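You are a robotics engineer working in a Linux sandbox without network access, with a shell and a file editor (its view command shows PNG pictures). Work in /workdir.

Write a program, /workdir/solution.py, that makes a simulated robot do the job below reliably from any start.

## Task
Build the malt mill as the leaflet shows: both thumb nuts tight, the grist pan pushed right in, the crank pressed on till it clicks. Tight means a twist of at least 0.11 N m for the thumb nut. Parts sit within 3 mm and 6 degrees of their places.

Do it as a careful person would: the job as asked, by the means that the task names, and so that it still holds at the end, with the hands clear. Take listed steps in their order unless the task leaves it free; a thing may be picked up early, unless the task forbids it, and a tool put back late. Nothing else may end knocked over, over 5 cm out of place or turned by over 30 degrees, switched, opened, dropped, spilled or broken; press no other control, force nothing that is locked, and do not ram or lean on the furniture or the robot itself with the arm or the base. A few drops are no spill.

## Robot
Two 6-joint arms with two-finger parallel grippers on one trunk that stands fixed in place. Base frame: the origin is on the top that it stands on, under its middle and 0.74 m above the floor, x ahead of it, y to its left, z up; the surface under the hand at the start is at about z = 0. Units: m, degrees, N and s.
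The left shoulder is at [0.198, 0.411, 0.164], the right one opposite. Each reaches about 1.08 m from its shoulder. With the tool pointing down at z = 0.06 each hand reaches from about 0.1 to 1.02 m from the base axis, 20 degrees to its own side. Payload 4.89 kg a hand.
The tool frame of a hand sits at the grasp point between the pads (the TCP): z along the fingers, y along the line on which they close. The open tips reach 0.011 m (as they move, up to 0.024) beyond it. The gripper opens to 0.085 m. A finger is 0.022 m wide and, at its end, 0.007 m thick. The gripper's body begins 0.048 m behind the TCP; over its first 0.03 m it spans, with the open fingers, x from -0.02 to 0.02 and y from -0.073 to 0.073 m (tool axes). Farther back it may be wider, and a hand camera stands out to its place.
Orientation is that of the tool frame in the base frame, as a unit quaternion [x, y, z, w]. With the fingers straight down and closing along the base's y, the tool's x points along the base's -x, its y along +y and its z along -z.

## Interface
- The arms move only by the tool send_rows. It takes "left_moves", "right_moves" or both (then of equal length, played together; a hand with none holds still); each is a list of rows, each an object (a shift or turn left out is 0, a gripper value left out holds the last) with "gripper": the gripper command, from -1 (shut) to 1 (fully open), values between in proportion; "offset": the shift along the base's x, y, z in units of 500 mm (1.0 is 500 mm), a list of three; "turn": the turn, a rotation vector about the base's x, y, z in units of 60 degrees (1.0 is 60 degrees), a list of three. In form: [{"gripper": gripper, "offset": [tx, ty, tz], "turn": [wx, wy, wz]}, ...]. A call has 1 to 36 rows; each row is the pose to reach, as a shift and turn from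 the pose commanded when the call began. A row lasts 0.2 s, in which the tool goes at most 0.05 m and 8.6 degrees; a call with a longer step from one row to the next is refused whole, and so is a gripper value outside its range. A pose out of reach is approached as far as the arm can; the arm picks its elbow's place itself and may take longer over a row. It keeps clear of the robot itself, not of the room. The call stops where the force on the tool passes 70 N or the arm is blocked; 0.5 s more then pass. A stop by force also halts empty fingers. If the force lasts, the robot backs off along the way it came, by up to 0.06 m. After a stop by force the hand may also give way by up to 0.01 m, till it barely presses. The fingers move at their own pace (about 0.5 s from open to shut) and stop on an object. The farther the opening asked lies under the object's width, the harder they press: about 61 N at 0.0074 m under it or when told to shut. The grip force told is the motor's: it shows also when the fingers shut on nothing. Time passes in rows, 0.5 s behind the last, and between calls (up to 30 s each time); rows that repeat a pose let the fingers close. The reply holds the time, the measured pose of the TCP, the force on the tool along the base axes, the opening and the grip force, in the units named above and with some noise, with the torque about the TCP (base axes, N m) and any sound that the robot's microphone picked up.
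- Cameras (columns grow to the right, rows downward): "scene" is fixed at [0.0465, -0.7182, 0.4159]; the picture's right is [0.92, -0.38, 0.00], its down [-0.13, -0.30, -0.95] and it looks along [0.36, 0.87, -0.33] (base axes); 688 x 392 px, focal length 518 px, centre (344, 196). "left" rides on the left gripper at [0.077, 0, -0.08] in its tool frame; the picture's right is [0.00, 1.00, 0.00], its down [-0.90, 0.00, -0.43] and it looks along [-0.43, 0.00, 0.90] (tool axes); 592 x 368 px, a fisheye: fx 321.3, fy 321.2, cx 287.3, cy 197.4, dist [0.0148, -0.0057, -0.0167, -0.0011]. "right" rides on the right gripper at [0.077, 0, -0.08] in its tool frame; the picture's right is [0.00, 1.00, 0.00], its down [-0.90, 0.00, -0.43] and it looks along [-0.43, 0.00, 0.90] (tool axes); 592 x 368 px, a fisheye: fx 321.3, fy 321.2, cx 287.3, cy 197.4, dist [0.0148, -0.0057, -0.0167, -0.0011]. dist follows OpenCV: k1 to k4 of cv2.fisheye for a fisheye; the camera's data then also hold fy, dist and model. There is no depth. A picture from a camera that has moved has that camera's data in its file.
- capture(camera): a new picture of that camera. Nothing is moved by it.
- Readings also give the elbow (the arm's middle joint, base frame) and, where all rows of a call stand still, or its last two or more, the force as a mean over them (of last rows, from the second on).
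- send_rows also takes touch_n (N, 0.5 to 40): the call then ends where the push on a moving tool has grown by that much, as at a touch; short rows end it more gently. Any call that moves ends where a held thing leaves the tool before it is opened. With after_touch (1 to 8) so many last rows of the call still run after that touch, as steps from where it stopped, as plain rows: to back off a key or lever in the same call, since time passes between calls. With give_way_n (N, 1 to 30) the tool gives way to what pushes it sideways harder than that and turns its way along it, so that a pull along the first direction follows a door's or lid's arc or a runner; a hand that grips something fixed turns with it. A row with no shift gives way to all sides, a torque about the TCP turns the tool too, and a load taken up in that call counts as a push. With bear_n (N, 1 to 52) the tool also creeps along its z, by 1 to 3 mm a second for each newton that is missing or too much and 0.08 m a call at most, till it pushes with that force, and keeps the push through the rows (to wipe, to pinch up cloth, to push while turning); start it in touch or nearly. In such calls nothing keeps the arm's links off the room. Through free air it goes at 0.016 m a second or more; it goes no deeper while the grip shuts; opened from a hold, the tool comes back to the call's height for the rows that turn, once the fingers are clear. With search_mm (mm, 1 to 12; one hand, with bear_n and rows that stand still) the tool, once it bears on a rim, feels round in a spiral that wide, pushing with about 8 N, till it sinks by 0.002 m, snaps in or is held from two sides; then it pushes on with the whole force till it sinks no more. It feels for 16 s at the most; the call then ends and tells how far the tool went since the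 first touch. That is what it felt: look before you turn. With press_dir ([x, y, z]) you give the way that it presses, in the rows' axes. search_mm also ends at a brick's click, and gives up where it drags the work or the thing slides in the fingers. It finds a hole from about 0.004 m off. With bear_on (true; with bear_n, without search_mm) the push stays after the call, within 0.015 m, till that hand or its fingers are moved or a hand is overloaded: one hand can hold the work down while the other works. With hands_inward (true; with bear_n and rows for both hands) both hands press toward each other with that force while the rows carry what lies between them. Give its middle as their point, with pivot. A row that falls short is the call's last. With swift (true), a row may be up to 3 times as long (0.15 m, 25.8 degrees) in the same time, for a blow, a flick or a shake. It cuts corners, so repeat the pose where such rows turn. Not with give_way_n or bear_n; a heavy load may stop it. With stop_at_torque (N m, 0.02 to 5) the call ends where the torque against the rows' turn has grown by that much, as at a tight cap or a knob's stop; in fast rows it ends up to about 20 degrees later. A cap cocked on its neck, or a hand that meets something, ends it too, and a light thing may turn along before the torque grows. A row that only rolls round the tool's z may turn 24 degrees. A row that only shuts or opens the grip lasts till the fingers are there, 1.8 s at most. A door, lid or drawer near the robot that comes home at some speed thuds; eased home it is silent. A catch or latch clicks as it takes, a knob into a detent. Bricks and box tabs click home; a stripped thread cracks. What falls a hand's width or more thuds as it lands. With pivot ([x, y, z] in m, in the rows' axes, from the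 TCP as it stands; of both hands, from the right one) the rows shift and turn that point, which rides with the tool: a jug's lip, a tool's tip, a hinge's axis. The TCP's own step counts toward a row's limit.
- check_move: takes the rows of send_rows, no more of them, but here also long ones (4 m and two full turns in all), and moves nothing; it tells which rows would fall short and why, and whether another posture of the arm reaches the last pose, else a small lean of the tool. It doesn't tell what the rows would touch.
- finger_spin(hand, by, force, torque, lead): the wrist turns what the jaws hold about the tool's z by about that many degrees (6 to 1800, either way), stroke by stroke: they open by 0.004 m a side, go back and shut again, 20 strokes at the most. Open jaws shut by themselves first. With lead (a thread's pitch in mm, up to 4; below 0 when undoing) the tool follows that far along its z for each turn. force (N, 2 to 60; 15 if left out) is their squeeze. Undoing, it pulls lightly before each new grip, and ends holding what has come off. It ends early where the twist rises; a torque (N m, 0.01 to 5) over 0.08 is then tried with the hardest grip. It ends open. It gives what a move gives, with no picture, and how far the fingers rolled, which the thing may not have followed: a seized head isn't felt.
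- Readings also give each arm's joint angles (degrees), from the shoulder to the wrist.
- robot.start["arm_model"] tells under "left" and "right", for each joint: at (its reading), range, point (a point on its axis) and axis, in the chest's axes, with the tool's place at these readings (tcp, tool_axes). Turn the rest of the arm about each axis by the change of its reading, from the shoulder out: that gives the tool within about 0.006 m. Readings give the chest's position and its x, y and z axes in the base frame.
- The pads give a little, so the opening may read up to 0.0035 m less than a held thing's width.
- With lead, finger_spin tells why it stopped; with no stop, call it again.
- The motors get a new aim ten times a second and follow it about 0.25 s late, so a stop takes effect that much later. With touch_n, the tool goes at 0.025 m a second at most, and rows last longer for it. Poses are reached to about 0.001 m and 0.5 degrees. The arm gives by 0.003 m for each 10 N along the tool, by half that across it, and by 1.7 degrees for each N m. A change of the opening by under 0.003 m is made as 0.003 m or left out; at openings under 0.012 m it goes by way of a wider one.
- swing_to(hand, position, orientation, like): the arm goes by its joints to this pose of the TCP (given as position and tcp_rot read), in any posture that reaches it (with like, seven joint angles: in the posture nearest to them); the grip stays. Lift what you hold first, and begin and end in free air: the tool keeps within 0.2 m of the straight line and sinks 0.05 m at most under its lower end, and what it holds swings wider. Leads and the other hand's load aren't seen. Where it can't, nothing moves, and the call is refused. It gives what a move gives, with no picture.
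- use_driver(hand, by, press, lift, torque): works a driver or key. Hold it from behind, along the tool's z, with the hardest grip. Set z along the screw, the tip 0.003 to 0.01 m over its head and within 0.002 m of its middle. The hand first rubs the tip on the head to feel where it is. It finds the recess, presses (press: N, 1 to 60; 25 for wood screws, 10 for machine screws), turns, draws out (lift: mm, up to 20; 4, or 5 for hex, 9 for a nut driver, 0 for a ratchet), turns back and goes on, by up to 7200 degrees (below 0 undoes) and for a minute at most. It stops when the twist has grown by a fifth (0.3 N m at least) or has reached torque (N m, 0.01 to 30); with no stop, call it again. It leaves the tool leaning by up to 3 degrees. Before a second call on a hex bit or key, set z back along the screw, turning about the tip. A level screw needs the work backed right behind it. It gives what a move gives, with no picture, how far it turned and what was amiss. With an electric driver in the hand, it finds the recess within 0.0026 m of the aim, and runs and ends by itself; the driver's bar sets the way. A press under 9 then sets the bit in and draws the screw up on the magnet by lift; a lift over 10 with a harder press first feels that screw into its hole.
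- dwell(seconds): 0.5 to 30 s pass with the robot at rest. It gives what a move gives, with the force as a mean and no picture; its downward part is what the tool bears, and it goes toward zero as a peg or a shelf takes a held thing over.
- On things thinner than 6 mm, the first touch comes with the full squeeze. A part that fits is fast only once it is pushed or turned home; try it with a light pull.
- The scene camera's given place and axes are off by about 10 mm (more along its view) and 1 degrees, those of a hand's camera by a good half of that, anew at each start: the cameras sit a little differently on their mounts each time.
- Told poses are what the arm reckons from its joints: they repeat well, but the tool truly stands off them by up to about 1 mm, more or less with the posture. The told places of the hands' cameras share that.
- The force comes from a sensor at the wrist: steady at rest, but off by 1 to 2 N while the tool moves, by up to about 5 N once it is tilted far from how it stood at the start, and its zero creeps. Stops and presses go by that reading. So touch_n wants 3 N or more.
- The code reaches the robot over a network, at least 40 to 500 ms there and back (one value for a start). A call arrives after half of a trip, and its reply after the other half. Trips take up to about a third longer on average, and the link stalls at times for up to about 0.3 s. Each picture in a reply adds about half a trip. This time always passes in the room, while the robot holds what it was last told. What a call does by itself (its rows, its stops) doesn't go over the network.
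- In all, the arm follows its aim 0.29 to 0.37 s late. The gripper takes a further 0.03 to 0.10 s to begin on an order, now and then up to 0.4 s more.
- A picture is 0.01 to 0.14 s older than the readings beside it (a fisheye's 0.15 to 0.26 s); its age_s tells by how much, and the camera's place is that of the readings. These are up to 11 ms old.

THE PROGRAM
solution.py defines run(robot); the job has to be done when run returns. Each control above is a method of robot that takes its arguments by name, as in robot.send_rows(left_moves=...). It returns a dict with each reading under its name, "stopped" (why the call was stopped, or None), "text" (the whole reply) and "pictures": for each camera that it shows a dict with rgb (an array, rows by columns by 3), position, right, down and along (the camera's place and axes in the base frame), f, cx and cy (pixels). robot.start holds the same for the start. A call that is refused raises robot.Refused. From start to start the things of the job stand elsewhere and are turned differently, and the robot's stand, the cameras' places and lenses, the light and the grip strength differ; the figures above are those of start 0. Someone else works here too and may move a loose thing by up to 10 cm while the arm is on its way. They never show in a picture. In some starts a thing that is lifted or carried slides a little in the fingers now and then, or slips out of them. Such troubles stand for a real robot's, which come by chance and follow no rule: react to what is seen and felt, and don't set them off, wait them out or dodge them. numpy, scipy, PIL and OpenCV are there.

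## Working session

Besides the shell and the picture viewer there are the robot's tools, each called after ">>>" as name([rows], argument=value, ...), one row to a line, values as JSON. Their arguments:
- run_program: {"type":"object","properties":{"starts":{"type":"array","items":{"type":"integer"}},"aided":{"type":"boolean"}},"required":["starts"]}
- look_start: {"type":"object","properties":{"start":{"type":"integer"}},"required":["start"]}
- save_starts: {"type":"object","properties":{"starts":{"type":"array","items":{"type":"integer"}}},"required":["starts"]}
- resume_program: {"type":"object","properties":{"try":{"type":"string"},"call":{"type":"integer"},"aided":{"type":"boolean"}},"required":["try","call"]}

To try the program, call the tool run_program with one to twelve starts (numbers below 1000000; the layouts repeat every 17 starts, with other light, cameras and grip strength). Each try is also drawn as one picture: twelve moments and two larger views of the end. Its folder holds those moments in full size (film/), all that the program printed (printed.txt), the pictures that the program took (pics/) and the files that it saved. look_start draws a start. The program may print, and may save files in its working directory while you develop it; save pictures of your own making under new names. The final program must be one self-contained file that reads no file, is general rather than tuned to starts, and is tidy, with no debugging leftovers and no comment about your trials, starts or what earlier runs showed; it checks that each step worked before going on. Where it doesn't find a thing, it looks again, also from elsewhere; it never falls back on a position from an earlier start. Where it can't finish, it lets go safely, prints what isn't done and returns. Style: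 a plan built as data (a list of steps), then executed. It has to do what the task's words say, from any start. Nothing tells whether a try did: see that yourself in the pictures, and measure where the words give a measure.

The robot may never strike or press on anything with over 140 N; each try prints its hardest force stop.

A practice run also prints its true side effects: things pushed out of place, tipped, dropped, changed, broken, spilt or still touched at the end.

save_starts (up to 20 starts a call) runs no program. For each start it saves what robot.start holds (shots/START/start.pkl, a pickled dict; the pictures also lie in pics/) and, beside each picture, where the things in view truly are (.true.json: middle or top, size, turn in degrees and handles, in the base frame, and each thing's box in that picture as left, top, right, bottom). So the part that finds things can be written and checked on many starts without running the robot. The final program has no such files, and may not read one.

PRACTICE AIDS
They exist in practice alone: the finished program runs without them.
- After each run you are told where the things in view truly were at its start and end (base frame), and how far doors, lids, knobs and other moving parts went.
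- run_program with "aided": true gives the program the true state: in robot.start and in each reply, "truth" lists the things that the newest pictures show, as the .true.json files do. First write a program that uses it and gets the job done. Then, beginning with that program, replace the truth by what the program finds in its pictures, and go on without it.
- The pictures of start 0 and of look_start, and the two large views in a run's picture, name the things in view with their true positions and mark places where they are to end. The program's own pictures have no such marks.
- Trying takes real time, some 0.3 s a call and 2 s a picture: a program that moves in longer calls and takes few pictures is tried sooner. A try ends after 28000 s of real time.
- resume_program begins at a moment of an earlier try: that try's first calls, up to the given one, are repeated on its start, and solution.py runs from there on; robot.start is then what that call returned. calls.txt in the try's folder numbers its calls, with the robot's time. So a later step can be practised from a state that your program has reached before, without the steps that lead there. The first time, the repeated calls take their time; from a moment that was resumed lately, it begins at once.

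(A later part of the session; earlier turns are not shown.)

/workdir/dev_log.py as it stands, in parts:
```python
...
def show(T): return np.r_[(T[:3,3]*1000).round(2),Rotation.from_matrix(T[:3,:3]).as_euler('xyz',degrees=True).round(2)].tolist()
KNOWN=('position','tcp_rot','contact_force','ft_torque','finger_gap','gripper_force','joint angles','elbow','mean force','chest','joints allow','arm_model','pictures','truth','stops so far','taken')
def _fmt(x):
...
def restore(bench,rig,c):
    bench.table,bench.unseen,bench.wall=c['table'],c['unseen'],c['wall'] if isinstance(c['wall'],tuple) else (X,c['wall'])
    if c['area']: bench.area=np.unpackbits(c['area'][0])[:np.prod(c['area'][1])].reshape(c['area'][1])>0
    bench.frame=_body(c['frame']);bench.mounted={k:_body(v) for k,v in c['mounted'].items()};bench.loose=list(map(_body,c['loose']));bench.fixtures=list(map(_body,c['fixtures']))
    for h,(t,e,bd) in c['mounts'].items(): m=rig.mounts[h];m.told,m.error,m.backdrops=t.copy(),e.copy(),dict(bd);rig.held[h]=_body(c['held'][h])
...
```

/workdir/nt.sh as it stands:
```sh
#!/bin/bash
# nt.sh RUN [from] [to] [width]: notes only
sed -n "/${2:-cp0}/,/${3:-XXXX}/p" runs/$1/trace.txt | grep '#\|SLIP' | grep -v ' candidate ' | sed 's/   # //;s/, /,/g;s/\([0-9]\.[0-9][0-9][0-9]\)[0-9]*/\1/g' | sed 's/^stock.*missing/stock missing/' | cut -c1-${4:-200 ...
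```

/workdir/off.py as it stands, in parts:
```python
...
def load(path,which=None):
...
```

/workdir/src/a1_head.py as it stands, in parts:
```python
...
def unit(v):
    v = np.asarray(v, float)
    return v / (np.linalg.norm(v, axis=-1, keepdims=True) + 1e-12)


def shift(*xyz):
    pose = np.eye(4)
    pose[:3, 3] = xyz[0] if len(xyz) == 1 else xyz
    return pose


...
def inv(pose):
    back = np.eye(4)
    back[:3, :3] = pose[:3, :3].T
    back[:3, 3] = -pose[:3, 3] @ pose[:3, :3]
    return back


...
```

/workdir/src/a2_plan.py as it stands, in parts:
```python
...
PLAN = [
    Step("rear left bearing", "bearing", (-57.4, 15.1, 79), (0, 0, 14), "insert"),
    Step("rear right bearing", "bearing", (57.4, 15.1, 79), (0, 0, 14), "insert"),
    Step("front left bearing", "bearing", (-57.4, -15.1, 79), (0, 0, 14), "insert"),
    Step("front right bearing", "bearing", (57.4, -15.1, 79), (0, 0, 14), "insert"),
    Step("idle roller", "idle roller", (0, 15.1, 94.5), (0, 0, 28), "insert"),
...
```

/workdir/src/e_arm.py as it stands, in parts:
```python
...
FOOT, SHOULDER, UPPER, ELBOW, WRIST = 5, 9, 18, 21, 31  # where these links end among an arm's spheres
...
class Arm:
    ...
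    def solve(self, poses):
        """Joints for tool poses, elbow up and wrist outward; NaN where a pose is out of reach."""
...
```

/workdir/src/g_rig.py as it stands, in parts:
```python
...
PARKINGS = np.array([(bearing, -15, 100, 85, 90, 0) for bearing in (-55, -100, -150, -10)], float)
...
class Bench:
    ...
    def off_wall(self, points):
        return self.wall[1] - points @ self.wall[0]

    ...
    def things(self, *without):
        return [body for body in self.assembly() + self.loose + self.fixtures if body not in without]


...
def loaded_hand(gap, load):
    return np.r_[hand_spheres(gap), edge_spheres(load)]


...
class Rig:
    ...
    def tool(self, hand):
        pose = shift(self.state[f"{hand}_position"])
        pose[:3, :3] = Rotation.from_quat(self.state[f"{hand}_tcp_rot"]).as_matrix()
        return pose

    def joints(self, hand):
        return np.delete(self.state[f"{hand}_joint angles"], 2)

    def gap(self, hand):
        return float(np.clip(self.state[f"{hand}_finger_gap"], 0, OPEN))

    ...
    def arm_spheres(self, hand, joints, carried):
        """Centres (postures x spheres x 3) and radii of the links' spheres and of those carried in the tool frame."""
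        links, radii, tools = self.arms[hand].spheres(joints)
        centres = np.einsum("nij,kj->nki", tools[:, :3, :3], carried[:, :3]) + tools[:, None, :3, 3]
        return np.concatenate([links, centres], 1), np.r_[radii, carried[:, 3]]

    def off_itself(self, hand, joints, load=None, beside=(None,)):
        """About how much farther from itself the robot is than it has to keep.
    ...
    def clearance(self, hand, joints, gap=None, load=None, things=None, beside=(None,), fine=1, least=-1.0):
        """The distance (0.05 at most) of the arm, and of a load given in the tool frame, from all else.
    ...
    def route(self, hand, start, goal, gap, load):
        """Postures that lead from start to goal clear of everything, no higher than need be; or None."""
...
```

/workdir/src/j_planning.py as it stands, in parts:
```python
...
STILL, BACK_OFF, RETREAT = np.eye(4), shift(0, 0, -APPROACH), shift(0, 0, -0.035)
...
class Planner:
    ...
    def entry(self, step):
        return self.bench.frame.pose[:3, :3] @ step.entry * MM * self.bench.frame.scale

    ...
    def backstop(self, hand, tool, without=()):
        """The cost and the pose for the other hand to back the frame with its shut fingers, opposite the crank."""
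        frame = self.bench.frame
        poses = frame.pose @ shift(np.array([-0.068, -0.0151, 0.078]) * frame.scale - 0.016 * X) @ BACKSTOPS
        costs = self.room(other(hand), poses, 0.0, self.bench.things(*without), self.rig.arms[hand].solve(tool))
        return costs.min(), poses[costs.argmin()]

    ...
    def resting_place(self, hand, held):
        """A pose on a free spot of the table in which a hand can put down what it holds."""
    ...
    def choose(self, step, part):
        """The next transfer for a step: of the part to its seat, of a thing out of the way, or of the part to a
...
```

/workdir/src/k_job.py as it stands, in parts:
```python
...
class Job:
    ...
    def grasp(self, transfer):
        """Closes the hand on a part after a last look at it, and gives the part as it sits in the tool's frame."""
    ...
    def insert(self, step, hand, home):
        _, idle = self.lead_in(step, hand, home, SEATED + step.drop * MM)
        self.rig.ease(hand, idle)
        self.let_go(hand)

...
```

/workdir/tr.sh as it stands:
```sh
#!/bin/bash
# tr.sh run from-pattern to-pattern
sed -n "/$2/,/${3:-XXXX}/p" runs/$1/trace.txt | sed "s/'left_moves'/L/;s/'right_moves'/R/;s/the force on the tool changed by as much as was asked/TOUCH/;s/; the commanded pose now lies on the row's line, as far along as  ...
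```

>>> run_program(starts=[5,9,14,3,0,7], aided=true)

```text
start 5: the program ran to its end; ended at 1326 s after 504 calls; force stops 0; side effects: none; picture: runs/020_start5/film.png
truly, at the start (base frame, m): mill frame middle [0.223, 0.113, 0.055], turned 13.0 degrees; bronze bearing middle [0.081, 0.047, 0.008], turned -28.0 degrees; bronze bearing middle [0.202, 0.247, 0.008], turned 165.0 degrees; bronze bearing middle [0.079, 0.216, 0.008], turned 121.0 degrees; bronze bearing middle [0.151, 0.371, 0.008], turned 145.0 degrees; drive roller middle [0.351, -0.088, 0.012], turned 35.0 degrees; idle roller middle [0.399, -0.039, 0.012], turned -145.0 degrees; keeper bar middle [0.485, 0.189, 0.002], turned -114.0 degrees; keeper bar middle [0.197, 0.38, 0.002], turned -5.0 degrees; malt hopper middle [0.422, 0.33, 0.042], turned -81.0 degrees; grist pan middle [0.256, 0.54, 0.012], turned -98.0 degrees; thumb nut middle [0.209, -0.145, 0.0], turned -84.0 degrees; thumb nut middle [0.164, -0.141, 0.0], turned 56.0 degrees; mill crank middle [0.247, -0.27, 0.002], turned -28.0 degrees; leaflet middle [0.607, -0.157, 0.135], turned -83.0 degrees; roller cradle middle [0.371, -0.058, -0.003], turned -55.0 degrees
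truly, at the end (base frame, m): mill frame middle [0.217, 0.131, 0.055], turned 12.0 degrees; bronze bearing middle [0.165, 0.104, 0.086], turned -167.0 degrees; bronze bearing middle [0.27, 0.157, 0.086], turned -168.0 degrees; bronze bearing middle [0.159, 0.134, 0.086], turned -168.0 degrees; bronze bearing middle [0.149, 0.37, 0.008], turned 146.0 degrees; drive roller middle [0.351, -0.088, 0.012], turned 35.0 degrees; idle roller middle [0.399, -0.039, 0.012], turned -145.0 degrees; keeper bar middle [0.485, 0.189, 0.002], turned -114.0 degrees; keeper bar middle [0.197, 0.38, 0.002], turned -5.0 degrees; malt hopper middle [0.422, 0.33, 0.042], turned -81.0 degrees; grist pan middle [0.256, 0.54, 0.012], turned -98.0 degrees; thumb nut middle [0.209, -0.145, 0.0], turned -84.0 degrees; thumb nut middle [0.164, -0.141, 0.0], turned 56.0 degrees; mill crank middle [0.247, -0.27, 0.002], turned -28.0 degrees
rear right bearing: a part slipped out of the fingers
front left bearing: it doesn't go in
front right bearing: the right arm fell short
front right bearing: the left arm fell short
front right bearing: the right arm fell short
front right bearing: the left arm fell short
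front right bearing: the left arm fell short
front right bearing: the right arm fell short
front right bearing: the left arm fell short
front right bearing: the left arm fell short
front right bearing: the right arm fell short
front right bearing: the left arm fell short
front right bearing: the left arm fell short
front right bearing: the right arm fell short
front right bearing: the left arm fell short
front right bearing: the left arm fell short
front right bearing: the right arm fell short
front right bearing: the left arm fell short
Not done: front right bearing, idle roller, drive roller, left keeper bar, right keeper bar, left thumb nut, right thumb nut, crank, hopper, grist pan into the frame's mouth, grist pan right in
real 1006

start 9: the program ran to its end; ended at 2756 s after 618 calls; force stops 0; side effects: none; picture: runs/020_start9/film.png
truly, at the start (base frame, m): mill frame middle [0.263, -0.158, 0.063], turned -86.0 degrees; bronze bearing middle [0.07, 0.049, 0.015], turned -74.0 degrees; bronze bearing middle [0.3, -0.014, 0.015], turned -126.0 degrees; bronze bearing middle [0.244, 0.068, 0.015], turned -121.0 degrees; bronze bearing middle [0.188, 0.018, 0.015], turned -125.0 degrees; drive roller middle [0.285, -0.397, 0.019], turned 11.0 degrees; idle roller middle [0.349, -0.37, 0.019], turned -169.0 degrees; keeper bar middle [0.362, 0.284, 0.009], turned 21.0 degrees; keeper bar middle [0.169, 0.196, 0.009], turned -132.0 degrees; malt hopper middle [0.41, -0.013, 0.05], turned -175.0 degrees; grist pan middle [0.366, 0.152, 0.019], turned -139.0 degrees; thumb nut middle [0.163, -0.346, 0.007], turned -22.0 degrees; thumb nut middle [0.151, -0.301, 0.007], turned 172.0 degrees; mill crank middle [0.165, -0.503,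 0.009], turned -25.0 degrees; leaflet middle [0.528, -0.414, 0.138], turned -84.0 degrees; roller cradle middle [0.316, -0.377, 0.004], turned -79.0 degrees
truly, at the end (base frame, m): mill frame middle [0.268, -0.155, 0.063], turned -99.0 degrees; bronze bearing middle [0.245, -0.209, 0.094], turned -99.0 degrees; bronze bearing middle [0.263, -0.095, 0.094], turned -99.0 degrees; bronze bearing middle [0.293, -0.1, 0.094], turned -99.0 degrees; bronze bearing middle [0.275, -0.214, 0.094], turned 81.0 degrees; drive roller middle [0.252, -0.165, 0.094], turned -9.0 degrees; idle roller middle [0.284, -0.158, 0.094], turned -9.0 degrees; keeper bar middle [0.278, -0.098, 0.11], turned -99.0 degrees; keeper bar middle [0.26, -0.211, 0.11], turned 80.0 degrees; malt hopper middle [0.43, -0.071, 0.05], turned -175.0 degrees; grist pan middle [0.366, 0.152, 0.019], turned -139.0 degrees; thumb nut middle [0.26, -0.212, 0.129], turned 24.0 degrees; thumb nut middle [0.277, -0.098, 0.129], turned -141.0 degrees; mill crank middle [0.165, -0.503, 0.009], turned -25.0 degrees; leaflet middle [0.528, -0.414, 0.138], turned -84.0 degrees; roller cradle middle [0.315, -0.377, 0.004], turned -79.0 degrees
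making room round the frame: the hopper seems to have been moved
crank: no free way for the left arm
crank: no free way for the left arm
crank: no free way for the left arm
crank: no free way for the left arm
crank: no free way for the left arm
crank: no free way for the left arm
crank: no free way for the left arm
crank: no free way for the left arm
crank: no free way for the left arm
crank: no free way for the left arm
crank: no free way for the left arm
crank: the left arm fell short
crank: the crank isn't where it was seen
crank: the left arm fell short
crank: no free way for the left arm
crank: no free way for the left arm
Not done: crank, hopper, grist pan into the frame's mouth, grist pan right in
real 2176

start 14: the program ran to its end; ended at 2104 s after 691 calls; force stops 0; side effects: mm crank is still touched; picture: runs/020_start14/film.png
truly, at the start (base frame, m): mill frame middle [0.353, 0.153, 0.061], turned 97.0 degrees; bronze bearing middle [0.255, 0.351, 0.016], turned 98.0 degrees; bronze bearing middle [0.208, 0.21, 0.016], turned -11.0 degrees; bronze bearing middle [0.032, 0.124, 0.016], turned 52.0 degrees; bronze bearing middle [0.211, 0.158, 0.016], turned -12.0 degrees; drive roller middle [0.287, -0.05, 0.019], turned -27.0 degrees; idle roller middle [0.35, -0.069, 0.019], turned 153.0 degrees; keeper bar middle [0.007, 0.313, 0.01], turned -81.0 degrees; keeper bar middle [0.098, 0.269, 0.01], turned 137.0 degrees; malt hopper middle [0.355, 0.374, 0.049], turned 90.0 degrees; grist pan middle [0.1, 0.571, 0.019], turned 79.0 degrees; thumb nut middle [0.221, 0.091, 0.008], turned 86.0 degrees; thumb nut middle [0.147, -0.045, 0.008], turned -121.0 degrees; mill crank middle [0.079, -0.105, 0.01], turned 2.0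 degrees; leaflet middle [0.549, -0.144, 0.125], turned -81.0 degrees; roller cradle middle [0.321, -0.054, 0.005], turned -117.0 degrees
truly, at the end (base frame, m): mill frame middle [0.352, 0.153, 0.061], turned 97.0 degrees; bronze bearing middle [0.373, 0.101, 0.091], turned 97.0 degrees; bronze bearing middle [0.344, 0.097, 0.091], turned -83.0 degrees; drive roller middle [0.365, 0.168, 0.091], turned -173.0 degrees; idle roller middle [0.337, 0.152, 0.091], turned -173.0 degrees; keeper bar middle [0.346, 0.208, 0.106], turned 96.0 degrees; keeper bar middle [0.358, 0.099, 0.106], turned 97.0 degrees; malt hopper middle [0.337, 0.302, 0.049], turned 91.0 degrees; thumb nut middle [0.359, 0.099, 0.124], turned 66.0 degrees; thumb nut middle [0.346, 0.208, 0.124], turned -20.0 degrees; mill crank middle [0.376, -0.67, 0.348], turned -55.0 degrees
front right bearing: the hopper seems to have been moved
crank: the left arm met something
crank: the left arm met something
crank: the left arm met something
crank: the left arm met something
crank: the right arm met something
crank: the right arm met something
crank: the hopper seems to have been moved
crank: the right arm met something
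crank: no free way for the right arm
crank: the right arm met something
crank: the right arm met something
crank: the right arm met something
crank: no free way for the right arm
crank: the right arm met something
The right arm stays where it is: no free way for the right arm
Not done: crank, hopper, grist pan into the frame's mouth, grist pan right in
real 1734

start 3: the program ran to its end; ended at 1754 s after 587 calls; force stops 0; side effects: none; picture: runs/020_start3/film.png
truly, at the start (base frame, m): mill frame middle [0.175, -0.01, 0.063], turned -81.0 degrees; bronze bearing middle [0.407, 0.102, 0.014], turned 31.0 degrees; bronze bearing middle [0.088, 0.186, 0.014], turned 67.0 degrees; bronze bearing middle [0.276, 0.126, 0.014], turned 4.0 degrees; bronze bearing middle [0.315, 0.378, 0.014], turned -136.0 degrees; drive roller middle [0.366, -0.1, 0.018], turned 0.0 degrees; idle roller middle [0.437, -0.087, 0.018], turned 180.0 degrees; keeper bar middle [0.45, 0.045, 0.007], turned 22.0 degrees; keeper bar middle [0.299, 0.266, 0.007], turned 150.0 degrees; malt hopper middle [0.428, 0.241, 0.049], turned 152.0 degrees; grist pan middle [0.405, 0.446, 0.018], turned 18.0 degrees; thumb nut middle [0.117, -0.177, 0.005], turned -147.0 degrees; thumb nut middle [0.227, -0.175, 0.005], turned 84.0 degrees; mill crank middle [0.262, -0.306, 0.008], turned 40.0 degrees; leaflet middle [0.62, -0.323, 0.126], turned -92.0 degrees; roller cradle middle [0.402, -0.087, 0.002], turned -90.0 degrees
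truly, at the end (base frame, m): mill frame middle [0.191, -0.065, 0.063], turned -66.0 degrees; bronze bearing middle [0.2, -0.125, 0.095], turned -67.0 degrees; bronze bearing middle [0.229, -0.113, 0.095], turned -66.0 degrees; drive roller middle [0.181, -0.082, 0.095], turned -157.0 degrees; idle roller middle [0.204, -0.058, 0.095], turned 24.0 degrees; keeper bar middle [0.167, -0.01, 0.112], turned -67.0 degrees; keeper bar middle [0.214, -0.119, 0.112], turned 114.0 degrees; malt hopper middle [0.191, -0.065, 0.135], turned 114.0 degrees; grist pan middle [0.18, -0.067, 0.036], turned -67.0 degrees; thumb nut middle [0.167, -0.01, 0.131], turned -170.0 degrees; thumb nut middle [0.215, -0.119, 0.131], turned 90.0 degrees; mill crank middle [0.223, -0.18, 0.061], turned -161.0 degrees
right thumb nut: the right arm met something
right thumb nut: the thumb nut seems to have been moved
right thumb nut: the thumb nut isn't where it was seen
right thumb nut: the nut didn't come tight: the grip shut on nothing
right thumb nut: the thumb nut isn't where it was seen
right thumb nut: the left arm fell short
right thumb nut: no thumb nut is in sight
grist pan into the frame's mouth: no free way for the right arm
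The malt mill is built.
real 1559

start 0: the program ran to its end; ended at 1511 s after 482 calls; force stops 0; side effects: none; picture: runs/020_start0/film.png
truly, at the start (base frame, m): mill frame middle [0.294, 0.238, 0.064], turned -12.0 degrees; bronze bearing middle [0.131, 0.58, 0.016], turned -20.0 degrees; bronze bearing middle [0.224, 0.389, 0.016], turned -75.0 degrees; bronze bearing middle [0.17, 0.231, 0.016], turned -157.0 degrees; bronze bearing middle [0.272, 0.551, 0.016], turned -73.0 degrees; drive roller middle [0.416, -0.058, 0.02], turned 5.0 degrees; idle roller middle [0.483, -0.039, 0.02], turned -175.0 degrees; keeper bar middle [0.201, 0.601, 0.01], turned 77.0 degrees; keeper bar middle [0.365, 0.549, 0.01], turned -6.0 degrees; malt hopper middle [0.548, 0.293, 0.051], turned -86.0 degrees; grist pan middle [0.487, 0.56, 0.02], turned -107.0 degrees; thumb nut middle [0.326, 0.03, 0.008], turned 127.0 degrees; thumb nut middle [0.209, 0.02, 0.008], turned 148.0 degrees; mill crank middle [0.309, -0.173, 0.011], turned 21.0 degrees; roller cradle middle [0.449, -0.042, 0.005], turned -85.0 degrees; leaflet middle [0.652, -0.106, 0.125], turned -93.0 degrees
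truly, at the end (base frame, m): mill frame middle [0.291, 0.216, 0.064], turned -12.0 degrees; bronze bearing middle [0.344, 0.189, 0.095], turned 168.0 degrees; bronze bearing middle [0.239, 0.243, 0.095], turned 168.0 degrees; bronze bearing middle [0.351, 0.218, 0.095], turned 168.0 degrees; drive roller middle [0.3, 0.198, 0.095], turned -102.0 degrees; idle roller middle [0.296, 0.231, 0.095], turned 78.0 degrees; keeper bar middle [0.348, 0.203, 0.111], turned -12.0 degrees; malt hopper middle [0.293, 0.215, 0.133], turned -12.0 degrees; grist pan middle [0.288, 0.205, 0.038], turned -12.0 degrees; thumb nut middle [0.347, 0.203, 0.13], turned 110.0 degrees; mill crank middle [0.401, 0.177, 0.062], turned 88.0 degrees
rear left bearing: no free way for the right arm
The malt mill is built.
real 1317

start 7: the program ran to its end; ended at 1661 s after 551 calls; force stops 0; side effects: none; picture: runs/020_start7/film.png
truly, at the start (base frame, m): mill frame middle [0.093, -0.141, 0.055], turned 91.0 degrees; bronze bearing middle [0.237, -0.196, 0.009], turned 132.0 degrees; bronze bearing middle [0.38, -0.068, 0.009], turned -132.0 degrees; bronze bearing middle [0.173, 0.019, 0.009], turned 57.0 degrees; bronze bearing middle [0.227, -0.135, 0.009], turned 43.0 degrees; drive roller middle [0.318, -0.324, 0.012], turned 23.0 degrees; idle roller middle [0.374, -0.286, 0.012], turned -157.0 degrees; keeper bar middle [0.271, 0.247, 0.003], turned 130.0 degrees; keeper bar middle [0.33, -0.128, 0.003], turned -158.0 degrees; malt hopper middle [0.37, 0.045, 0.042], turned -74.0 degrees; grist pan middle [0.498, 0.224, 0.013], turned -43.0 degrees; thumb nut middle [0.153, -0.291, 0.001], turned -18.0 degrees; thumb nut middle [0.042, -0.288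, 0.001], turned 32.0 degrees; mill crank middle [0.254, -0.529, 0.003], turned 21.0 degrees; leaflet middle [0.558, -0.365, 0.132], turned -84.0 degrees; roller cradle middle [0.343, -0.299, -0.002], turned -67.0 degrees
truly, at the end (base frame, m): mill frame middle [0.168, -0.117, 0.055], turned 92.0 degrees; bronze bearing middle [0.184, -0.172, 0.085], turned 92.0 degrees; bronze bearing middle [0.181, -0.061, 0.085], turned 92.0 degrees; drive roller middle [0.182, -0.105, 0.085], turned 2.0 degrees; idle roller middle [0.153, -0.117, 0.085], turned -179.0 degrees; keeper bar middle [0.17, -0.173, 0.1], turned 91.0 degrees; keeper bar middle [0.167, -0.062, 0.1], turned 91.0 degrees; malt hopper middle [0.168, -0.117, 0.122], turned -89.0 degrees; grist pan middle [0.178, -0.116, 0.029], turned 91.0 degrees; thumb nut middle [0.17, -0.172, 0.119], turned 79.0 degrees; thumb nut middle [0.166, -0.062, 0.119], turned -78.0 degrees; mill crank middle [0.18, -0.006, 0.053], turned 0.0 degrees
crank: no free way for the left arm
The malt mill is built.
real 1453
```

View /workdir/runs/020_start0/film.png

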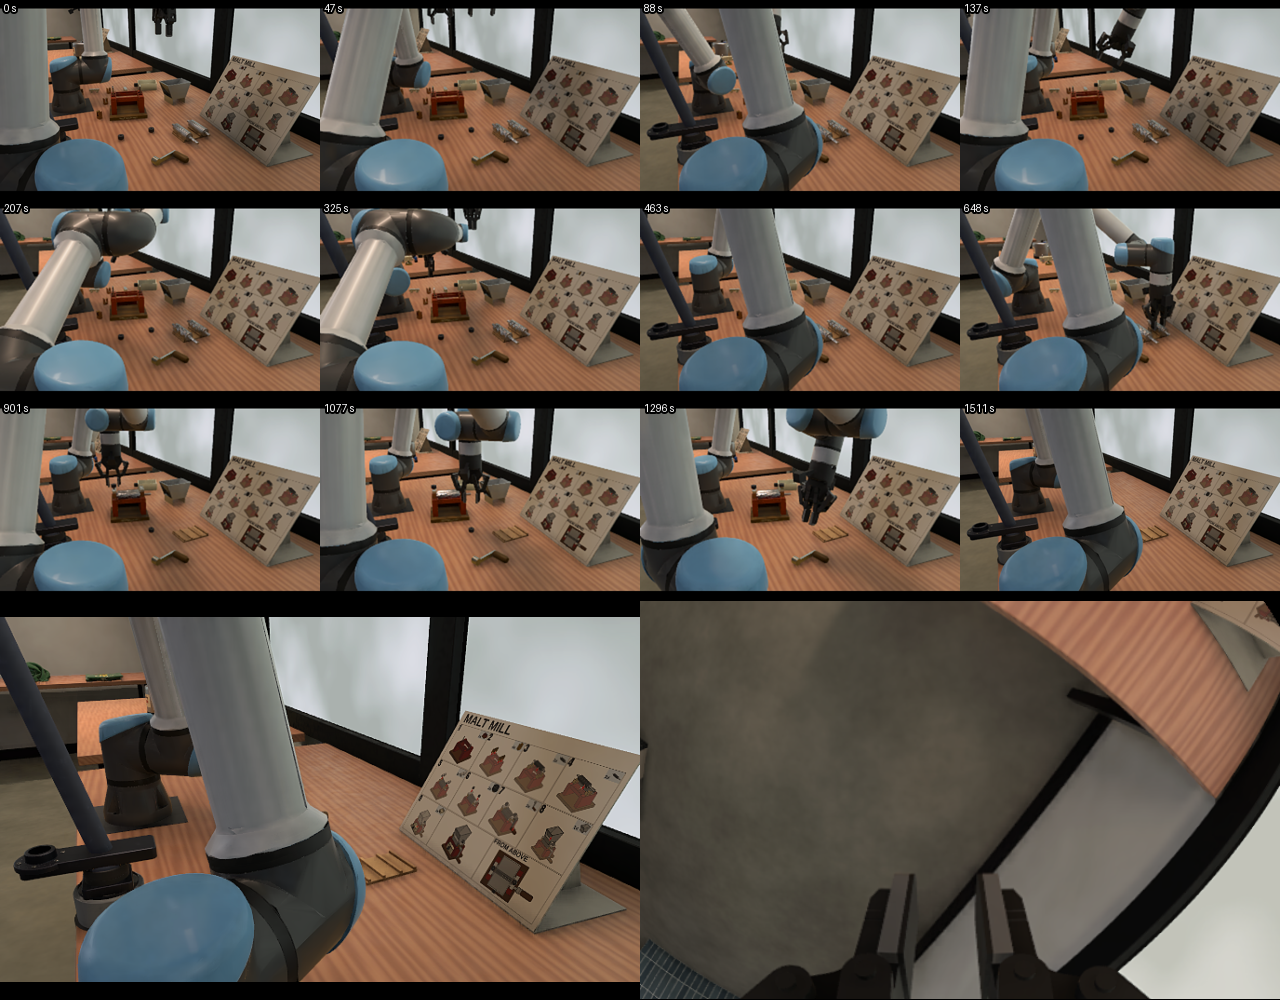

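```bash
cd /workdir; ls runs/020_start0 | head -20; ./nt.sh 020_start14 "== crank" XXX 170 | head -60
```

```text
calls.txt
film
film.png
log.pkl
pics
printed.txt
solution.py
trace.txt
== crank cp13 call 339 real 1045
inspected crank [46.64,-71.41,9.55,90.0,0.0,-87.99] moved [0.0,0.088] [0.502,0.013,0.488,0.174] 0.954
transfer crank left crank 4.262 tilt 20.0 20.0
seen [0.14,0.0,-0.18,0.0,-0.23,-0.0] 0.396 0.972
held [0.67,0.22,0.58,-0.41,0.46,0.11] 0.397 gap 5.6 4.893
load [0.03,0.07,-0.12,-0.03,-0.36,0.09] 0.403 0.416 
frame [-0.24,-0.47,0.02,0.0,0.0,0.09] 0.57
SETBACK the left arm met something
== crank cp14 call 357 real 1072
load [0.38,-0.06,0.05,0.21,0.29,-0.09] 0.432 0.456 
inspected crank [472.55,549.12,9.55,89.64,0.08,134.39] moved [0.001,0.519] [0.524,0.009,0.494,0.151,0.058] 0.976
transfer crank left crank 7.218 tilt 20.358 20.0
seen [0.19,-0.01,0.98,-0.0,0.13,0.0] 0.512 0.957
held [0.47,-0.58,-0.26,0.17,0.15,0.19] 0.453 gap 5.6 4.893
load [-0.08,0.1,0.23,-0.1,-0.03,-0.01] 0.422 0.426 
frame [-0.06,-0.01,0.13,0.0,0.0,0.01] 0.563
SETBACK the left arm met something
== crank cp15 call 385 real 1117
load [0.37,-0.04,0.51,-0.16,0.21,-0.17] 0.428 0.447 
inspected crank [472.39,548.42,9.55,89.85,0.1,134.93] moved [0.001,0.072] [0.511,0.008,0.505,0.163,0.065,0.059] 0.953
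transfer crank left crank 10.392 tilt 20.148 20.0
seen [-0.05,-0.0,0.45,-0.0,0.05,0.0] 0.503 0.957
held [0.15,-0.55,-0.07,0.43,0.17,0.33] 0.451 gap 5.6 4.893
load [-0.31,0.36,1.43,-0.37,1.47,-0.12] 0.384 0.399 
frame [0.04,0.2,-0.16,0.0,0.0,-0.01] 0.585
SETBACK the left arm met something
== crank cp16 call 413 real 1166
load [0.0,0.07,-0.13,0.0,-0.41,-0.02] 0.455 0.453 
inspected crank [472.73,549.05,9.55,90.12,-0.04,134.84] moved [0.001,0.178] [0.526,0.008,0.506,0.159,0.065] 0.970
transfer crank left crank 13.579 tilt 19.88 20.0
seen [-0.17,0.0,-0.05,0.0,0.05,-0.0] 0.555 0.947
held [0.19,0.69,0.36,-0.03,0.21,0.23] 0.434 gap 5.6 4.893
load [0.62,0.31,-1.92,-0.33,-2.17,0.19] 0.347 0.431 
frame [0.03,0.12,0.03,0.0,0.0,0.0] 0.559
SETBACK the left arm met something
== crank cp17 call 441 real 1213
load [-0.03,0.27,0.81,-0.13,0.4,-0.17] 0.44 0.449 
inspected crank [473.4,548.49,9.55,90.01,-0.03,134.49] moved [0.0,0.212] [0.452,0.01,0.436,0.133,0.076] 0.953
transfer crank left None 5.799 tilt 0.029 0.0
seen [0.46,-0.0,-0.1,0.0,0.08,-0.0] 0.511 0.981
held [0.64,0.61,0.79,-0.38,0.5,0.35] 0.37 gap 5.6 4.893
load [-0.0,-0.03,-0.09,-0.05,-0.69,0.01] 0.434 0.464 
== crank cp18 call 473 real 1267
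inspected crank [368.95,524.86,9.55,90.25,0.15,-150.53] moved [0.0,0.363] [0.523,0.009,0.516,0.168] 0.959
transfer crank right crank 4.342 tilt 19.748 20.0
seen [-0.23,-0.0,-0.13,0.0,-0.46,0.0] 0.405 0.945
held [0.1,0.52,-0.27,0.01,0.11,-0.33] 0.281 gap 5.6 4.893
load [0.22,-0.09,-0.46,0.04,-0.35,0.13] 0.331 0.356 
frame [-0.04,0.62,0.28,0.0,0.0,-0.11] 0.46
SETBACK the right arm met something
== crank cp19 call 491 real 1300
load [0.53,0.03,-0.73,0.01,-1.92,0.36] 0.372 0.398 
inspected crank [509.1,486.76,9.55,90.0,0.0,179.46] moved [0.001,0.489] [0.354,0.011,0.355,0.101,0.054] 0.941
transfer crank right crank 5.369 tilt 20.0 20.0
seen [0.26,0.0,-0.13,0.0,-0.1,-0.0] 0.556 0.962
held [-0.12,0.45,0.72,-0.19,0.79,-0.18] 0.367 gap 5.6 4.893
load [-0.32,0.03,1.41,-0.04,1.11,0.09] 0.266 0.35 
frame [-0.05,-0.09,0.23,0.0,0.0,0.08] 0.488
SETBACK the right arm met something
== crank cp20 call 516 real 1353
```

```bash
cd /workdir && ./tr.sh 020_start14 "cp13 " "cp14 " 200 | tail -9; ./nt.sh 020_start14 "== front right bearing" "== idle" 200 | head; ./nt.sh 020_start14 "cp20" "cp22" 200; python3 - <<'EOF'
import sys;sys.path.insert(0,'/workdir')
from off import *
D=pickle.load(open('/workdir/runs/020_start14/log.pkl','rb'));last=None
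for i,e in enumerate(D['log']):
    t=[(np.round(x['centre'],3).tolist(),x['yaw']) for x in e['truth'] or [] if 'hopper' in x['name']]
    m=[np.round(show(p[1]),0).tolist() for p in e['job']['loose'] if p[0]=='hopper']
    if t and (t,m)!=last: print(i,e['tag'],t,m);last=(t,m)
EOF
```

```text
353 t1180.4  {L: 28} [314.9,203.0,192.0] F[-0.7,0.2,-1.5] gap5.6 g40.6
354 t1182.7  {L: 8} [322.6,260.2,139.5] F[-1.1,0.1,-1.1] gap5.6 g40.1
355 capture left [124]
   # load [0.03,0.07,-0.12,-0.03,-0.36,0.09] 0.403 0.416 
   # frame [-0.24,-0.47,0.02,0.0,0.0,0.09] 0.57
356 t1184.7  {L: 5,touch_n: 9} [322.5,260.3,126.8] F[-0.4,0.3,0.4] gap5.6 g39.4 {row 5 (left): "TOUCH"}
357 t1185.8  {L: 2} [322.4,260.2,139.8] F[-1.1,0.3,-2.1] gap5.6 g39.9
   # SETBACK the left arm met something
   # == crank cp14 call 357 real 1072
== front right bearing cp5 call 152 real 330
inspected bearing [255.42,351.55,-0.63,0.0,0.0,98.27] moved [0.001,0.675] [0.271,0.271,0.263,0.263,0.264,0.025,0.046,0.09,0.061,0.09,0.076,0.139,0.149,0.139,0.079,0.041,0.066,0.053,0.027,0.029,0.044,0
transfer bearing right front right bearing 1.191 tilt 0.0 0.0
SETBACK the hopper seems to have been moved
== front right bearing cp6 call 160 real 350
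inspected hopper [336.55,302.56,-0.63,0.0,0.0,89.23] moved [0.073,0.934] [0.009,0.009,0.573,0.133,0.573,0.116,0.067,0.113,0.173,0.173,0.174,0.074,0.041,0.031,0.081,0.082,0.044,0.045,0.048,0.049,0.059,
inspected bearing [254.5,350.93,-0.63,0.0,0.0,97.59] moved [0.001,0.683] [0.428,0.427] 0.995
transfer bearing right front right bearing 3.512 tilt 15.0 15.0
seen [0.35,-0.46,0.0,0.0,0.0,0.16] 0.485 0.996
held [0.07,0.24,-0.42,-0.09,-0.07,0.53] 0.443 gap 14.8 14.774
== crank cp20 call 516 real 1353
load [-0.23,0.08,0.65,-0.01,-0.22,-0.0] 0.442 0.473 
inspected crank [496.56,290.31,9.55,90.14,0.02,44.35] moved [0.0,0.832] [0.585,0.007,0.571,0.167] 0.967
transfer crank right crank 8.141 tilt 19.864 20.0
SETBACK the hopper seems to have been moved
== crank cp21 call 533 real 1379
inspected hopper [336.18,302.2,-0.63,0.0,0.0,-89.28] moved [0.001,178.503] [0.613,0.618] 0.879
inspected crank [496.81,289.91,9.55,90.14,0.02,44.49] moved [0.0,0.138] [0.459,0.009,0.447,0.147,0.084] 0.947
transfer crank right crank 8.861 tilt 19.864 20.0
seen [0.14,-0.0,-0.57,0.0,-0.17,0.0] 0.529 0.947
held [0.01,0.37,0.57,0.15,-0.09,-0.14] 0.351 gap 5.6 4.893
load [-0.23,0.12,-0.58,0.34,1.65,-0.08] 0.372 0.395 
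frame [0.09,-0.15,0.22,0.0,0.0,-0.05] 0.482
SETBACK the right arm met something
== crank cp22 call 554 real 1414
0 finding the parts [([0.355, 0.374, 0.049], 90.0)] []
34 rear left bearing [([0.355, 0.374, 0.049], 90.0)] [[355.0, 374.0, -1.0, 0.0, 0.0, 90.0]]
59 front right bearing [([0.337, 0.303, 0.049], 89.0)] [[355.0, 374.0, -1.0, 0.0, 0.0, 90.0]]
63 front right bearing [([0.337, 0.303, 0.049], 89.0)] [[337.0, 303.0, -1.0, 0.0, 0.0, 89.0]]
125 crank [([0.337, 0.302, 0.049], 90.0)] [[337.0, 303.0, -1.0, 0.0, 0.0, 89.0]]
149 crank [([0.337, 0.302, 0.049], 91.0)] [[337.0, 303.0, -1.0, 0.0, 0.0, 89.0]]
171 crank [([0.336, 0.302, 0.049], 91.0)] [[337.0, 303.0, -1.0, 0.0, 0.0, 89.0]]
179 crank [([0.336, 0.302, 0.049], 91.0)] [[336.0, 302.0, -1.0, 0.0, 0.0, -89.0]]
185 crank [([0.337, 0.302, 0.049], 91.0)] [[336.0, 302.0, -1.0, 0.0, 0.0, -89.0]]
```

```bash
cd /workdir && for r in 0 7 3 14; do echo "-- $r"; ./tr.sh 020_start$r cp0 XXX 150 | grep -B5 "no free way" | grep -v "candidate" | head -14; done; ./nt.sh 020_start9 "== crank" XXX 120 | grep -v "^inspected\|^==" | head -30; sed -n '/^class Body/,/^def /p' src/b_shape.py
```

```text
-- 0
111 t330.9  {R: 23} [272.5,505.6,140.3] F[1.8,-0.3,-1.5] gap85.2 g0.1
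112 t332.4  {R: 4} [272.7,505.6,140.0] F[1.7,-0.6,-1.1] gap85.2 g0.1
113 capture right [40]
   # inspected bearing [272.8,550.44,0.04,0.0,0.0,-72.74] moved [0.001,177.104] [0.482,0.482] 0.9929999709129333
   # transfer bearing left rear left bearing 0.997 tilt 0.0 0.0
   # SETBACK no free way for the right arm
-- 7
   # frame [-0.13,0.44,0.15,0.0,0.0,0.19] 0.508
430 t1383.5  {R: 5,touch_n: 9} [148.4,-2.8,110.2] F[-0.3,0.5,-0.6] gap5.5 g42.6
431 capture right [146]
   # load [-2.57,0.01,2.35,0.02,4.73,0.06] 0.403 0.406 
   # frame [-0.06,-0.24,0.23,0.0,0.0,-0.06] 0.523
   # SETBACK no free way for the left arm
-- 3
   # held [0.62,0.17,-0.26,-0.03,0.01,0.02] 0.188 gap 15.8 15.535
529 t1588.2  {R: 5,touch_n: 25} [423.3,389.2,72.6] F[-0.1,-1.0,-0.8] gap15.8 g39.2
530 t1597.1  {R: 36} [111.5,-113.3,495.2] F[-0.8,-0.7,0.4] gap15.8 g39.7
531 t1602.1  {R: 21} [20.4,-139.3,158.5] F[-1.3,-0.8,-1.1] gap15.8 g39.4
532 capture right [180]
   # SETBACK no free way for the right arm
-- 14
   # SETBACK the right arm met something
   # == crank cp22 call 554 real 1414
555 t1677.5  {R: 36} [611.4,-256.6,345.1] F[-0.8,-0.4,-0.4] gap5.6 g39.8
556 t1683.0  {R: 24} [388.3,-654.4,366.5] F[-0.5,-0.2,-0.3] gap5.6 g40.0
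557 t1689.4  {L: 28} [457.9,353.5,366.3] F[-0.7,0.2,-1.4] gap22.1 g0.0
   # SETBACK no free way for the right arm
--
   # SETBACK the right arm met something
   # == crank cp27 call 656 real 1655
657 t1993.4  {R: 36} [612.1,-256.9,346.8] F[-0.9,0.1,-0.6] gap5.6 g40.1
658 t1998.9  {R: 24} [388.0,-654.1,366.3] F[-0.8,-0.3,-0.4] gap5.6 g40.0
659 t2005.2  {L: 28} [457.3,354.2,366.5] F[-0.2,0.6,-1.1] gap22.1 g0.0
   # SETBACK no free way for the right arm
transfer crank left None 11.975 tilt 20.0 20.0
SETBACK no free way for the left arm
transfer crank left None 12.988 tilt 20.0 20.0
SETBACK no free way for the left arm
transfer crank left None 15.859 tilt 20.0 20.0
SETBACK no free way for the left arm
transfer crank left None 17.002 tilt 20.0 20.0
SETBACK no free way for the left arm
transfer crank left None 19.697 tilt 20.0 20.0
SETBACK no free way for the left arm
transfer crank left None 20.277 tilt 20.0 20.0
SETBACK no free way for the left arm
transfer crank left None 23.203 tilt 20.0 20.0
SETBACK no free way for the left arm
transfer crank left None 23.946 tilt 20.0 20.0
SETBACK no free way for the left arm
transfer crank left None 26.859 tilt 20.0 20.0
SETBACK no free way for the left arm
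transfer crank left None 27.594 tilt 20.0 20.0
SETBACK no free way for the left arm
transfer crank left None 30.483 tilt 20.0 20.0
SETBACK no free way for the left arm
transfer crank left None 31.125 tilt 20.0 20.0
seen [0.0,0.0,-0.17,0.0,-0.29,-0.0] 0.412 0.737
SETBACK the left arm fell short
SETBACK the crank isn't where it was seen
stock missing {}
transfer crank left None 33.679 tilt 20.0 20.0
seen [0.18,0.0,-0.17,0.0,-0.09,-0.0] 0.432 0.824
SETBACK the left arm fell short
class Body:
    """A shape at a pose and a scale, and a margin to be kept from it."""
    shape: Shape
    pose: np.ndarray
    scale: float = 1.0
    kind: str = ""
    margin: float = 0.0

    def at(self, pose):
        return replace(self, pose=pose)

    def local(self, points):
        return apply(inv(self.pose), points) / self.scale

    def world(self, points):
        return apply(self.pose, np.asarray(points, float) * self.scale)

    @property
    def middle(self):
        return self.world(self.shape.middle)

    @property
    def radius(self):
        return self.shape.radius * self.scale

    def clearance(self, centres, radii):
        """How far each of the spheres stays off the body; 0.05 stands for anything more."""
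        gaps, radii = np.full(radii.shape, 0.05), radii + self.margin
        near = np.linalg.norm(centres - self.middle, axis=-1) - radii < self.radius + 0.05
        if near.any():
            gaps[near] = np.minimum(0.05, self.shape.distance(self.local(centres[near])) * self.scale - radii[near])
        return gaps

    def hides(self, points, eye, margin):
        sight = unit(points - eye)
        off = np.linalg.norm(np.cross(self.middle - eye, sight), axis=1)
        hidden = off < self.radius + margin
        if hidden.any():
            hidden[hidden] = self.shape.hides(self.local(points[hidden]), self.local(eye), margin)
        return hidden
```

```bash
cd /workdir && cat >> off.py <<'EOF'
def at_pic(run,i):
    D=pickle.load(open(f'/workdir/runs/{run}/log.pkl','rb'))
    class R: start=D['start']
    job=Job(R);restore(job.bench,job.rig,D['end']);e=D['log'][i] if isinstance(i,int) else D[i[0]][i[1]]
    restore(job.bench,job.rig,e.get('job',e));job.rig.state.update(e['state']);job.D=D
    return job
def put(rig,hand,q):
    T=rig.arms[hand].tool(q)[0];rig.state[hand+'_joint angles']=np.insert(np.ravel(q),2,0);rig.state[hand+'_position']=T[:3,3];rig.state[hand+'_tcp_rot']=Rotation.from_matrix(T[:3,:3]).as_quat()
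def why(rig,hand,q,gap=None,load=None):
    q=np.atleast_2d(q)
    if np.isnan(q).any(): return 'NaN'
    c,r=rig.arm_spheres(hand,q,loaded_hand(rig.gap(hand) if gap is None else gap,load));c,r=c[0,SHOULDER:],r[SHOULDER:]
    o={'self':(rig.off_itself(hand,q,load)[0],0),'table':((c[:,2]-r-rig.bench.table).min(),0),'wall':((rig.bench.off_wall(c)-r).min(),0)}
    for k,b in enumerate(rig.bench.things()+rig.plates): g=b.clearance(c,r);o[f'{b.kind}{k}']=(g.min(),g.argmin()+SHOULDER)
    return f'q{q[0].round().astype(int).tolist()} '+' '.join(f'{k}:{v[0]*1e3:.0f}@{v[1]}' for k,v in o.items() if v[0]<.025)
EOF
cat > /tmp/a.py <<'EOF'
import sys;sys.path.insert(0,'/workdir')
from off import *
j=at_pic('020_start0',40);r=j.rig
print('s0',why(r,'right',r.joints('right')),why(r,'left',r.joints('left')))
for p in PARKINGS: print(r.route('right',r.joints('right'),p,.085,None) is not None,r.route('left',r.joints('left'),p,.085,None) is not None)
j=at_pic('020_start7',146);r=j.rig;st=PLAN[10]
T=shift(0,0,-.006)@inv(shift(j.planner.entry(st)))@r.tool('right');c,b=j.planner.backstop('right',T);g=shift(-.012*unit(j.planner.entry(st)))@b
print('s7',c,why(r,'left',r.joints('left')),why(r,'left',r.arms['left'].solve(b),0),why(r,'left',r.arms['left'].solve(g),0),why(r,'left',r.arms['left'].solve(shift(0,0,.05)@g),0))
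j=at_pic('020_start3',180);r=j.rig;L=r.held['right']
for dz in(0,.03,.06,.085): print('s3',why(r,'right',r.arms['right'].solve(shift(0,0,-dz)@r.tool('right')),None,L))
j=at_pic('020_start14',-1);r=j.rig;L=r.held['right'];T=j.planner.resting_place('right',L)@inv(L.pose);print('s14',show(T))
put(r,'right',PARKINGS[0]);put(r,'left',PARKINGS[3]);q=r.arms['right'].solve(shift(0,0,.03)@T);print(why(r,'right',q,None,L),[r.clearance('right',q,things=[],beside=[p]) for p in PARKINGS])
j=at_pic('020_start9',-1);D=j.D;i=[k for k,e in enumerate(D['log']) if e['tag']=='crank'][1];j=at_pic('020_start9',i);r=j.rig
tr=j.planner.choose(PLAN[10],[b for b in j.bench.loose if b.kind=='crank'][0]);T=tr.source@tr.grasp.tool;q=r.arms['left'].solve([T,T@BACK_OFF,tr.target@tr.grasp.tool])
print('s9',i,show(T),show(tr.target),[r.clearance('left',q,things=[],beside=[p]).round(3) for p in PARKINGS],r.joints('right').round())
EOF
python3 /tmp/a.py; ./tr.sh 020_start9 "== crank" XXX 120 | head -22 | tail -16
```

```text
s0 q[67, 62, 33, 113, 82, 68]  q[-10, -15, 100, 85, 90, 0] 
False False
False False
False False
False True
s7 3.941445376556779 q[-55, -15, 100, 85, 90, 0]  q[62, 48, 59, 68, 81, -23] self:-0@0 frame0:6@56 bearing1:19@96 bearing3:9@56 idle roller5:23@96 drive roller6:9@56 keeper bar7:16@97 q[63, 49, 56, 67, 80, -22] self:-12@0 frame0:18@56 bearing3:21@56 drive roller6:20@56 q[63, 48, 52, 61, 80, -22] self:-0@0 keeper bar7:24@56 thumb nut9:22@96
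s3 q[75, -32, 142, 115, 96, 52] hopper12:7@203
s3 q[75, -29, 146, 121, 96, 52] frame0:12@222 hopper12:18@205
s3 q[75, -26, 149, 128, 96, 52] frame0:11@218 hopper12:22@204
s3 q[75, -21, 152, 135, 96, 52] frame0:11@218
s14 [484.48, 323.79, 29.02, -179.75, -20.22, -44.81]
q[57, 64, 34, 94, 110, -78] self:-7@0 [array([0.03301314]), array([0.03301314]), array([0.03301314]), array([-0.00662994])]
s9 130 [198.0, -511.92, 30.62, 180.0, 20.0, 64.84] [271.66, -455.96, 9.67, 90.0, 0.0, -120.0] [array([-0.079, -0.067,  0.006]), array([-0.101, -0.096, -0.008]), array([-0.034, -0.02 ,  0.006]), array([0.004, 0.014, 0.006])] [-150.  -15.  100.   85.   90.    0.]
395 t1452.7  {L: 7} [388.4,653.8,366.5] F[0.0,-0.2,0.0] gap37.6 g0.1 {head pan,tilt: [-17.6,65.6]}
396 t1459.1  {R: 28} [457.5,-354.3,366.8] F[0.5,0.5,0.5] gap29.6 g0.1 {head pan,tilt: [-17.6,65.6]}
397 t1466.8  {R: 28} [-202.4,-726.1,366.4] F[1.0,0.5,-0.1] gap29.6 g0.0 {head pan,tilt: [-17.6,65.6]}
398 t1475.0  {L: 36} [284.3,-435.8,285.8] F[0.9,0.4,1.1] gap37.6 g0.1 {head pan,tilt: [-17.6,65.6]}
399 t1477.0  {L: 6} [261.7,-452.3,138.9] F[0.6,0.6,1.2] gap37.6 g0.1 {head pan,tilt: [-17.6,65.6]}
400 capture left [130]
   # candidate crank 90 0 [217.0,-549.0,10.0] 0.057 0.004999999888241291
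   # candidate crank 90 0 [166.0,-506.0,10.0] 0.122 0.5640000104904175
   # candidate crank 90 0 [165.0,-503.0,10.0] 0.187 0.5429999828338623
   # candidate crank 90 0 [179.0,-473.0,10.0] 0.1 0.23000000417232513
   # candidate crank 90 0 [180.0,-464.0,10.0] 0.055 0.39399999380111694
   # candidate crank 90 0 [130.0,-496.0,10.0] 0.067 0.6269999742507935
   # candidate crank 90 0 [196.0,-575.0,10.0] 0.024 0.0010000000474974513
   # candidate crank 90 0 [208.0,-568.0,10.0] 0.03 0.010999999940395355
   # candidate crank 90 0 [216.0,-555.0,10.0] 0.031 0.006000000052154064
   # candidate crank 90 0 [94.0,-536.0,10.0] 0.091 0.5820000171661377
```

```bash
cd /workdir && sed -i "s/'stops so far','taken')/'stops so far','taken','head pan')/" dev_log.py; sed -i 's/s\/, \/,\/g" |/s\/, \/,\/g;s\/head pan,tilt: [^]]*]\/\/" | grep -v " candidate " |/' tr.sh; ./tr.sh 020_start5 "== front right" XXX 170 | grep -B1 -A0 "transfer\|reach" | grep -v "inspected\|^--" | head -40
```

```text
   # transfer bearing right None 8.688 tilt 30.0 30.0
   # held [0.52,-0.0,0.33,-0.17,0.07,0.01] 0.261 gap 19.2 19.283
235 t616.3  {R: 5,touch_n: 25} [161.7,363.2,39.2] F[0.1,-1.2,-1.4] gap19.2 g81.5 {right hand out of reach,approached as far as the arm can: "row 3 (row 3: the arm would m
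   # transfer bearing left None 10.132 tilt 30.072 30.0
   # held [0.48,-0.04,0.59,-0.27,0.07,0.66] 0.355 gap 19.2 19.283
252 t658.6  {L: 5,touch_n: 25} [160.3,363.8,37.8] F[1.4,-0.3,-1.2] gap19.2 g81.4 {left hand out of reach,approached as far as the arm can: "row 2 (row 2: the arm would me
   # transfer bearing right None 11.406 tilt 30.094 30.0
   # held [-0.37,0.06,-0.15,-0.03,0.04,-1.31] 0.287 gap 19.2 19.283
268 t698.9  {R: 5,touch_n: 25} [162.1,362.3,41.0] F[-0.6,-0.7,-1.7] gap19.2 g82.2 {right hand out of reach,approached as far as the arm can: "row 3 (row 3: the arm would 
   # transfer bearing left None 11.691 tilt 45.151 45.0
   # held [-0.85,0.02,-0.32,0.16,0.12,-0.09] 0.465 gap 19.2 19.283
285 t742.0  {L: 5,touch_n: 25} [166.7,359.3,39.8] F[2.2,-0.4,-0.7] gap19.2 g82.0 {left hand out of reach,approached as far as the arm can: "row 3 (row 3: the arm would me
   # transfer bearing left None 14.143 tilt 45.0 45.0
   # held [0.25,0.26,0.01,0.39,-0.17,-0.51] 0.299 gap 19.2 19.283
305 t798.9  {L: 5,touch_n: 25} [164.5,360.5,37.0] F[2.6,-1.1,-0.5] gap19.2 g81.5 {left hand out of reach,approached as far as the arm can: "row 2 (row 2: the arm would me
   # transfer bearing right None 14.785 tilt 30.0 30.0
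   # held [-0.65,0.23,0.42,0.09,-0.02,0.95] 0.329 gap 19.2 19.283
322 t845.0  {R: 5,touch_n: 25} [160.0,363.3,36.7] F[-0.3,-0.7,-1.3] gap19.2 g81.8 {right hand out of reach,approached as far as the arm can: "row 2 (row 2: the arm would 
   # transfer bearing left None 15.809 tilt 45.0 45.0
   # held [0.04,0.05,-0.01,0.06,-0.21,0.67] 0.528 gap 19.2 19.283
340 t888.4  {L: 5,touch_n: 25} [165.3,360.0,38.3] F[3.1,-1.1,-0.6] gap19.2 g81.4 {left hand out of reach,approached as far as the arm can: "row 3 (row 3: the arm would me
   # transfer bearing left None 16.237 tilt 30.0 30.0
   # held [-0.66,-0.17,-0.13,-0.26,0.31,1.3] 0.333 gap 19.2 19.283
360 t943.3  {L: 5,touch_n: 25} [160.6,363.9,38.7] F[2.3,-0.5,-0.3] gap19.2 g81.5 {left hand out of reach,approached as far as the arm can: "row 2 (row 2: the arm would me
   # transfer bearing right None 17.885 tilt 30.167 30.0
   # held [-0.12,-0.27,-0.03,-0.41,0.27,0.7] 0.323 gap 19.2 19.283
376 t983.0  {R: 5,touch_n: 25} [161.7,363.5,39.0] F[-0.1,-1.8,-1.5] gap19.2 g81.7 {right hand out of reach,approached as far as the arm can: "row 2 (row 2: the arm would 
   # transfer bearing left None 18.389 tilt 30.316 30.0
   # held [-0.06,0.16,0.27,0.35,-0.12,-0.49] 0.306 gap 19.2 19.283
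393 t1027.4  {L: 5,touch_n: 25} [161.3,363.6,38.7] F[2.1,-0.5,-0.7] gap19.2 g81.6 {left hand out of reach,approached as far as the arm can: "row 2 (row 2: the arm would m
   # transfer bearing left None 19.427 tilt 45.353 45.0
   # held [-0.54,-0.15,-0.89,-0.08,0.17,0.19] 0.482 gap 19.2 19.283
412 t1082.9  {L: 5,touch_n: 25} [166.5,359.8,38.9] F[3.5,-0.8,-0.5] gap19.2 g80.9 {left hand out of reach,approached as far as the arm can: "row 2 (row 2: the arm would m
   # transfer bearing right None 21.213 tilt 30.0 30.0
   # held [-0.37,0.06,0.29,-0.06,0.16,0.04] 0.22 gap 19.2 19.283
430 t1129.1  {R: 5,touch_n: 25} [161.0,363.3,38.3] F[0.1,-0.2,-1.8] gap19.2 g81.7 {right hand out of reach,approached as far as the arm can: "row 2 (row 2: the arm would 
   # transfer bearing left None 21.365 tilt 45.0 45.0
   # held [0.26,-0.0,-0.3,-0.13,0.08,-0.65] 0.263 gap 19.2 19.283
447 t1172.9  {L: 5,touch_n: 25} [164.3,361.1,37.4] F[3.1,-0.8,-0.2] gap19.2 g81.2 {left hand out of reach,approached as far as the arm can: "row 2 (row 2: the arm would m
   # transfer bearing left None 23.607 tilt 45.113 45.0
```

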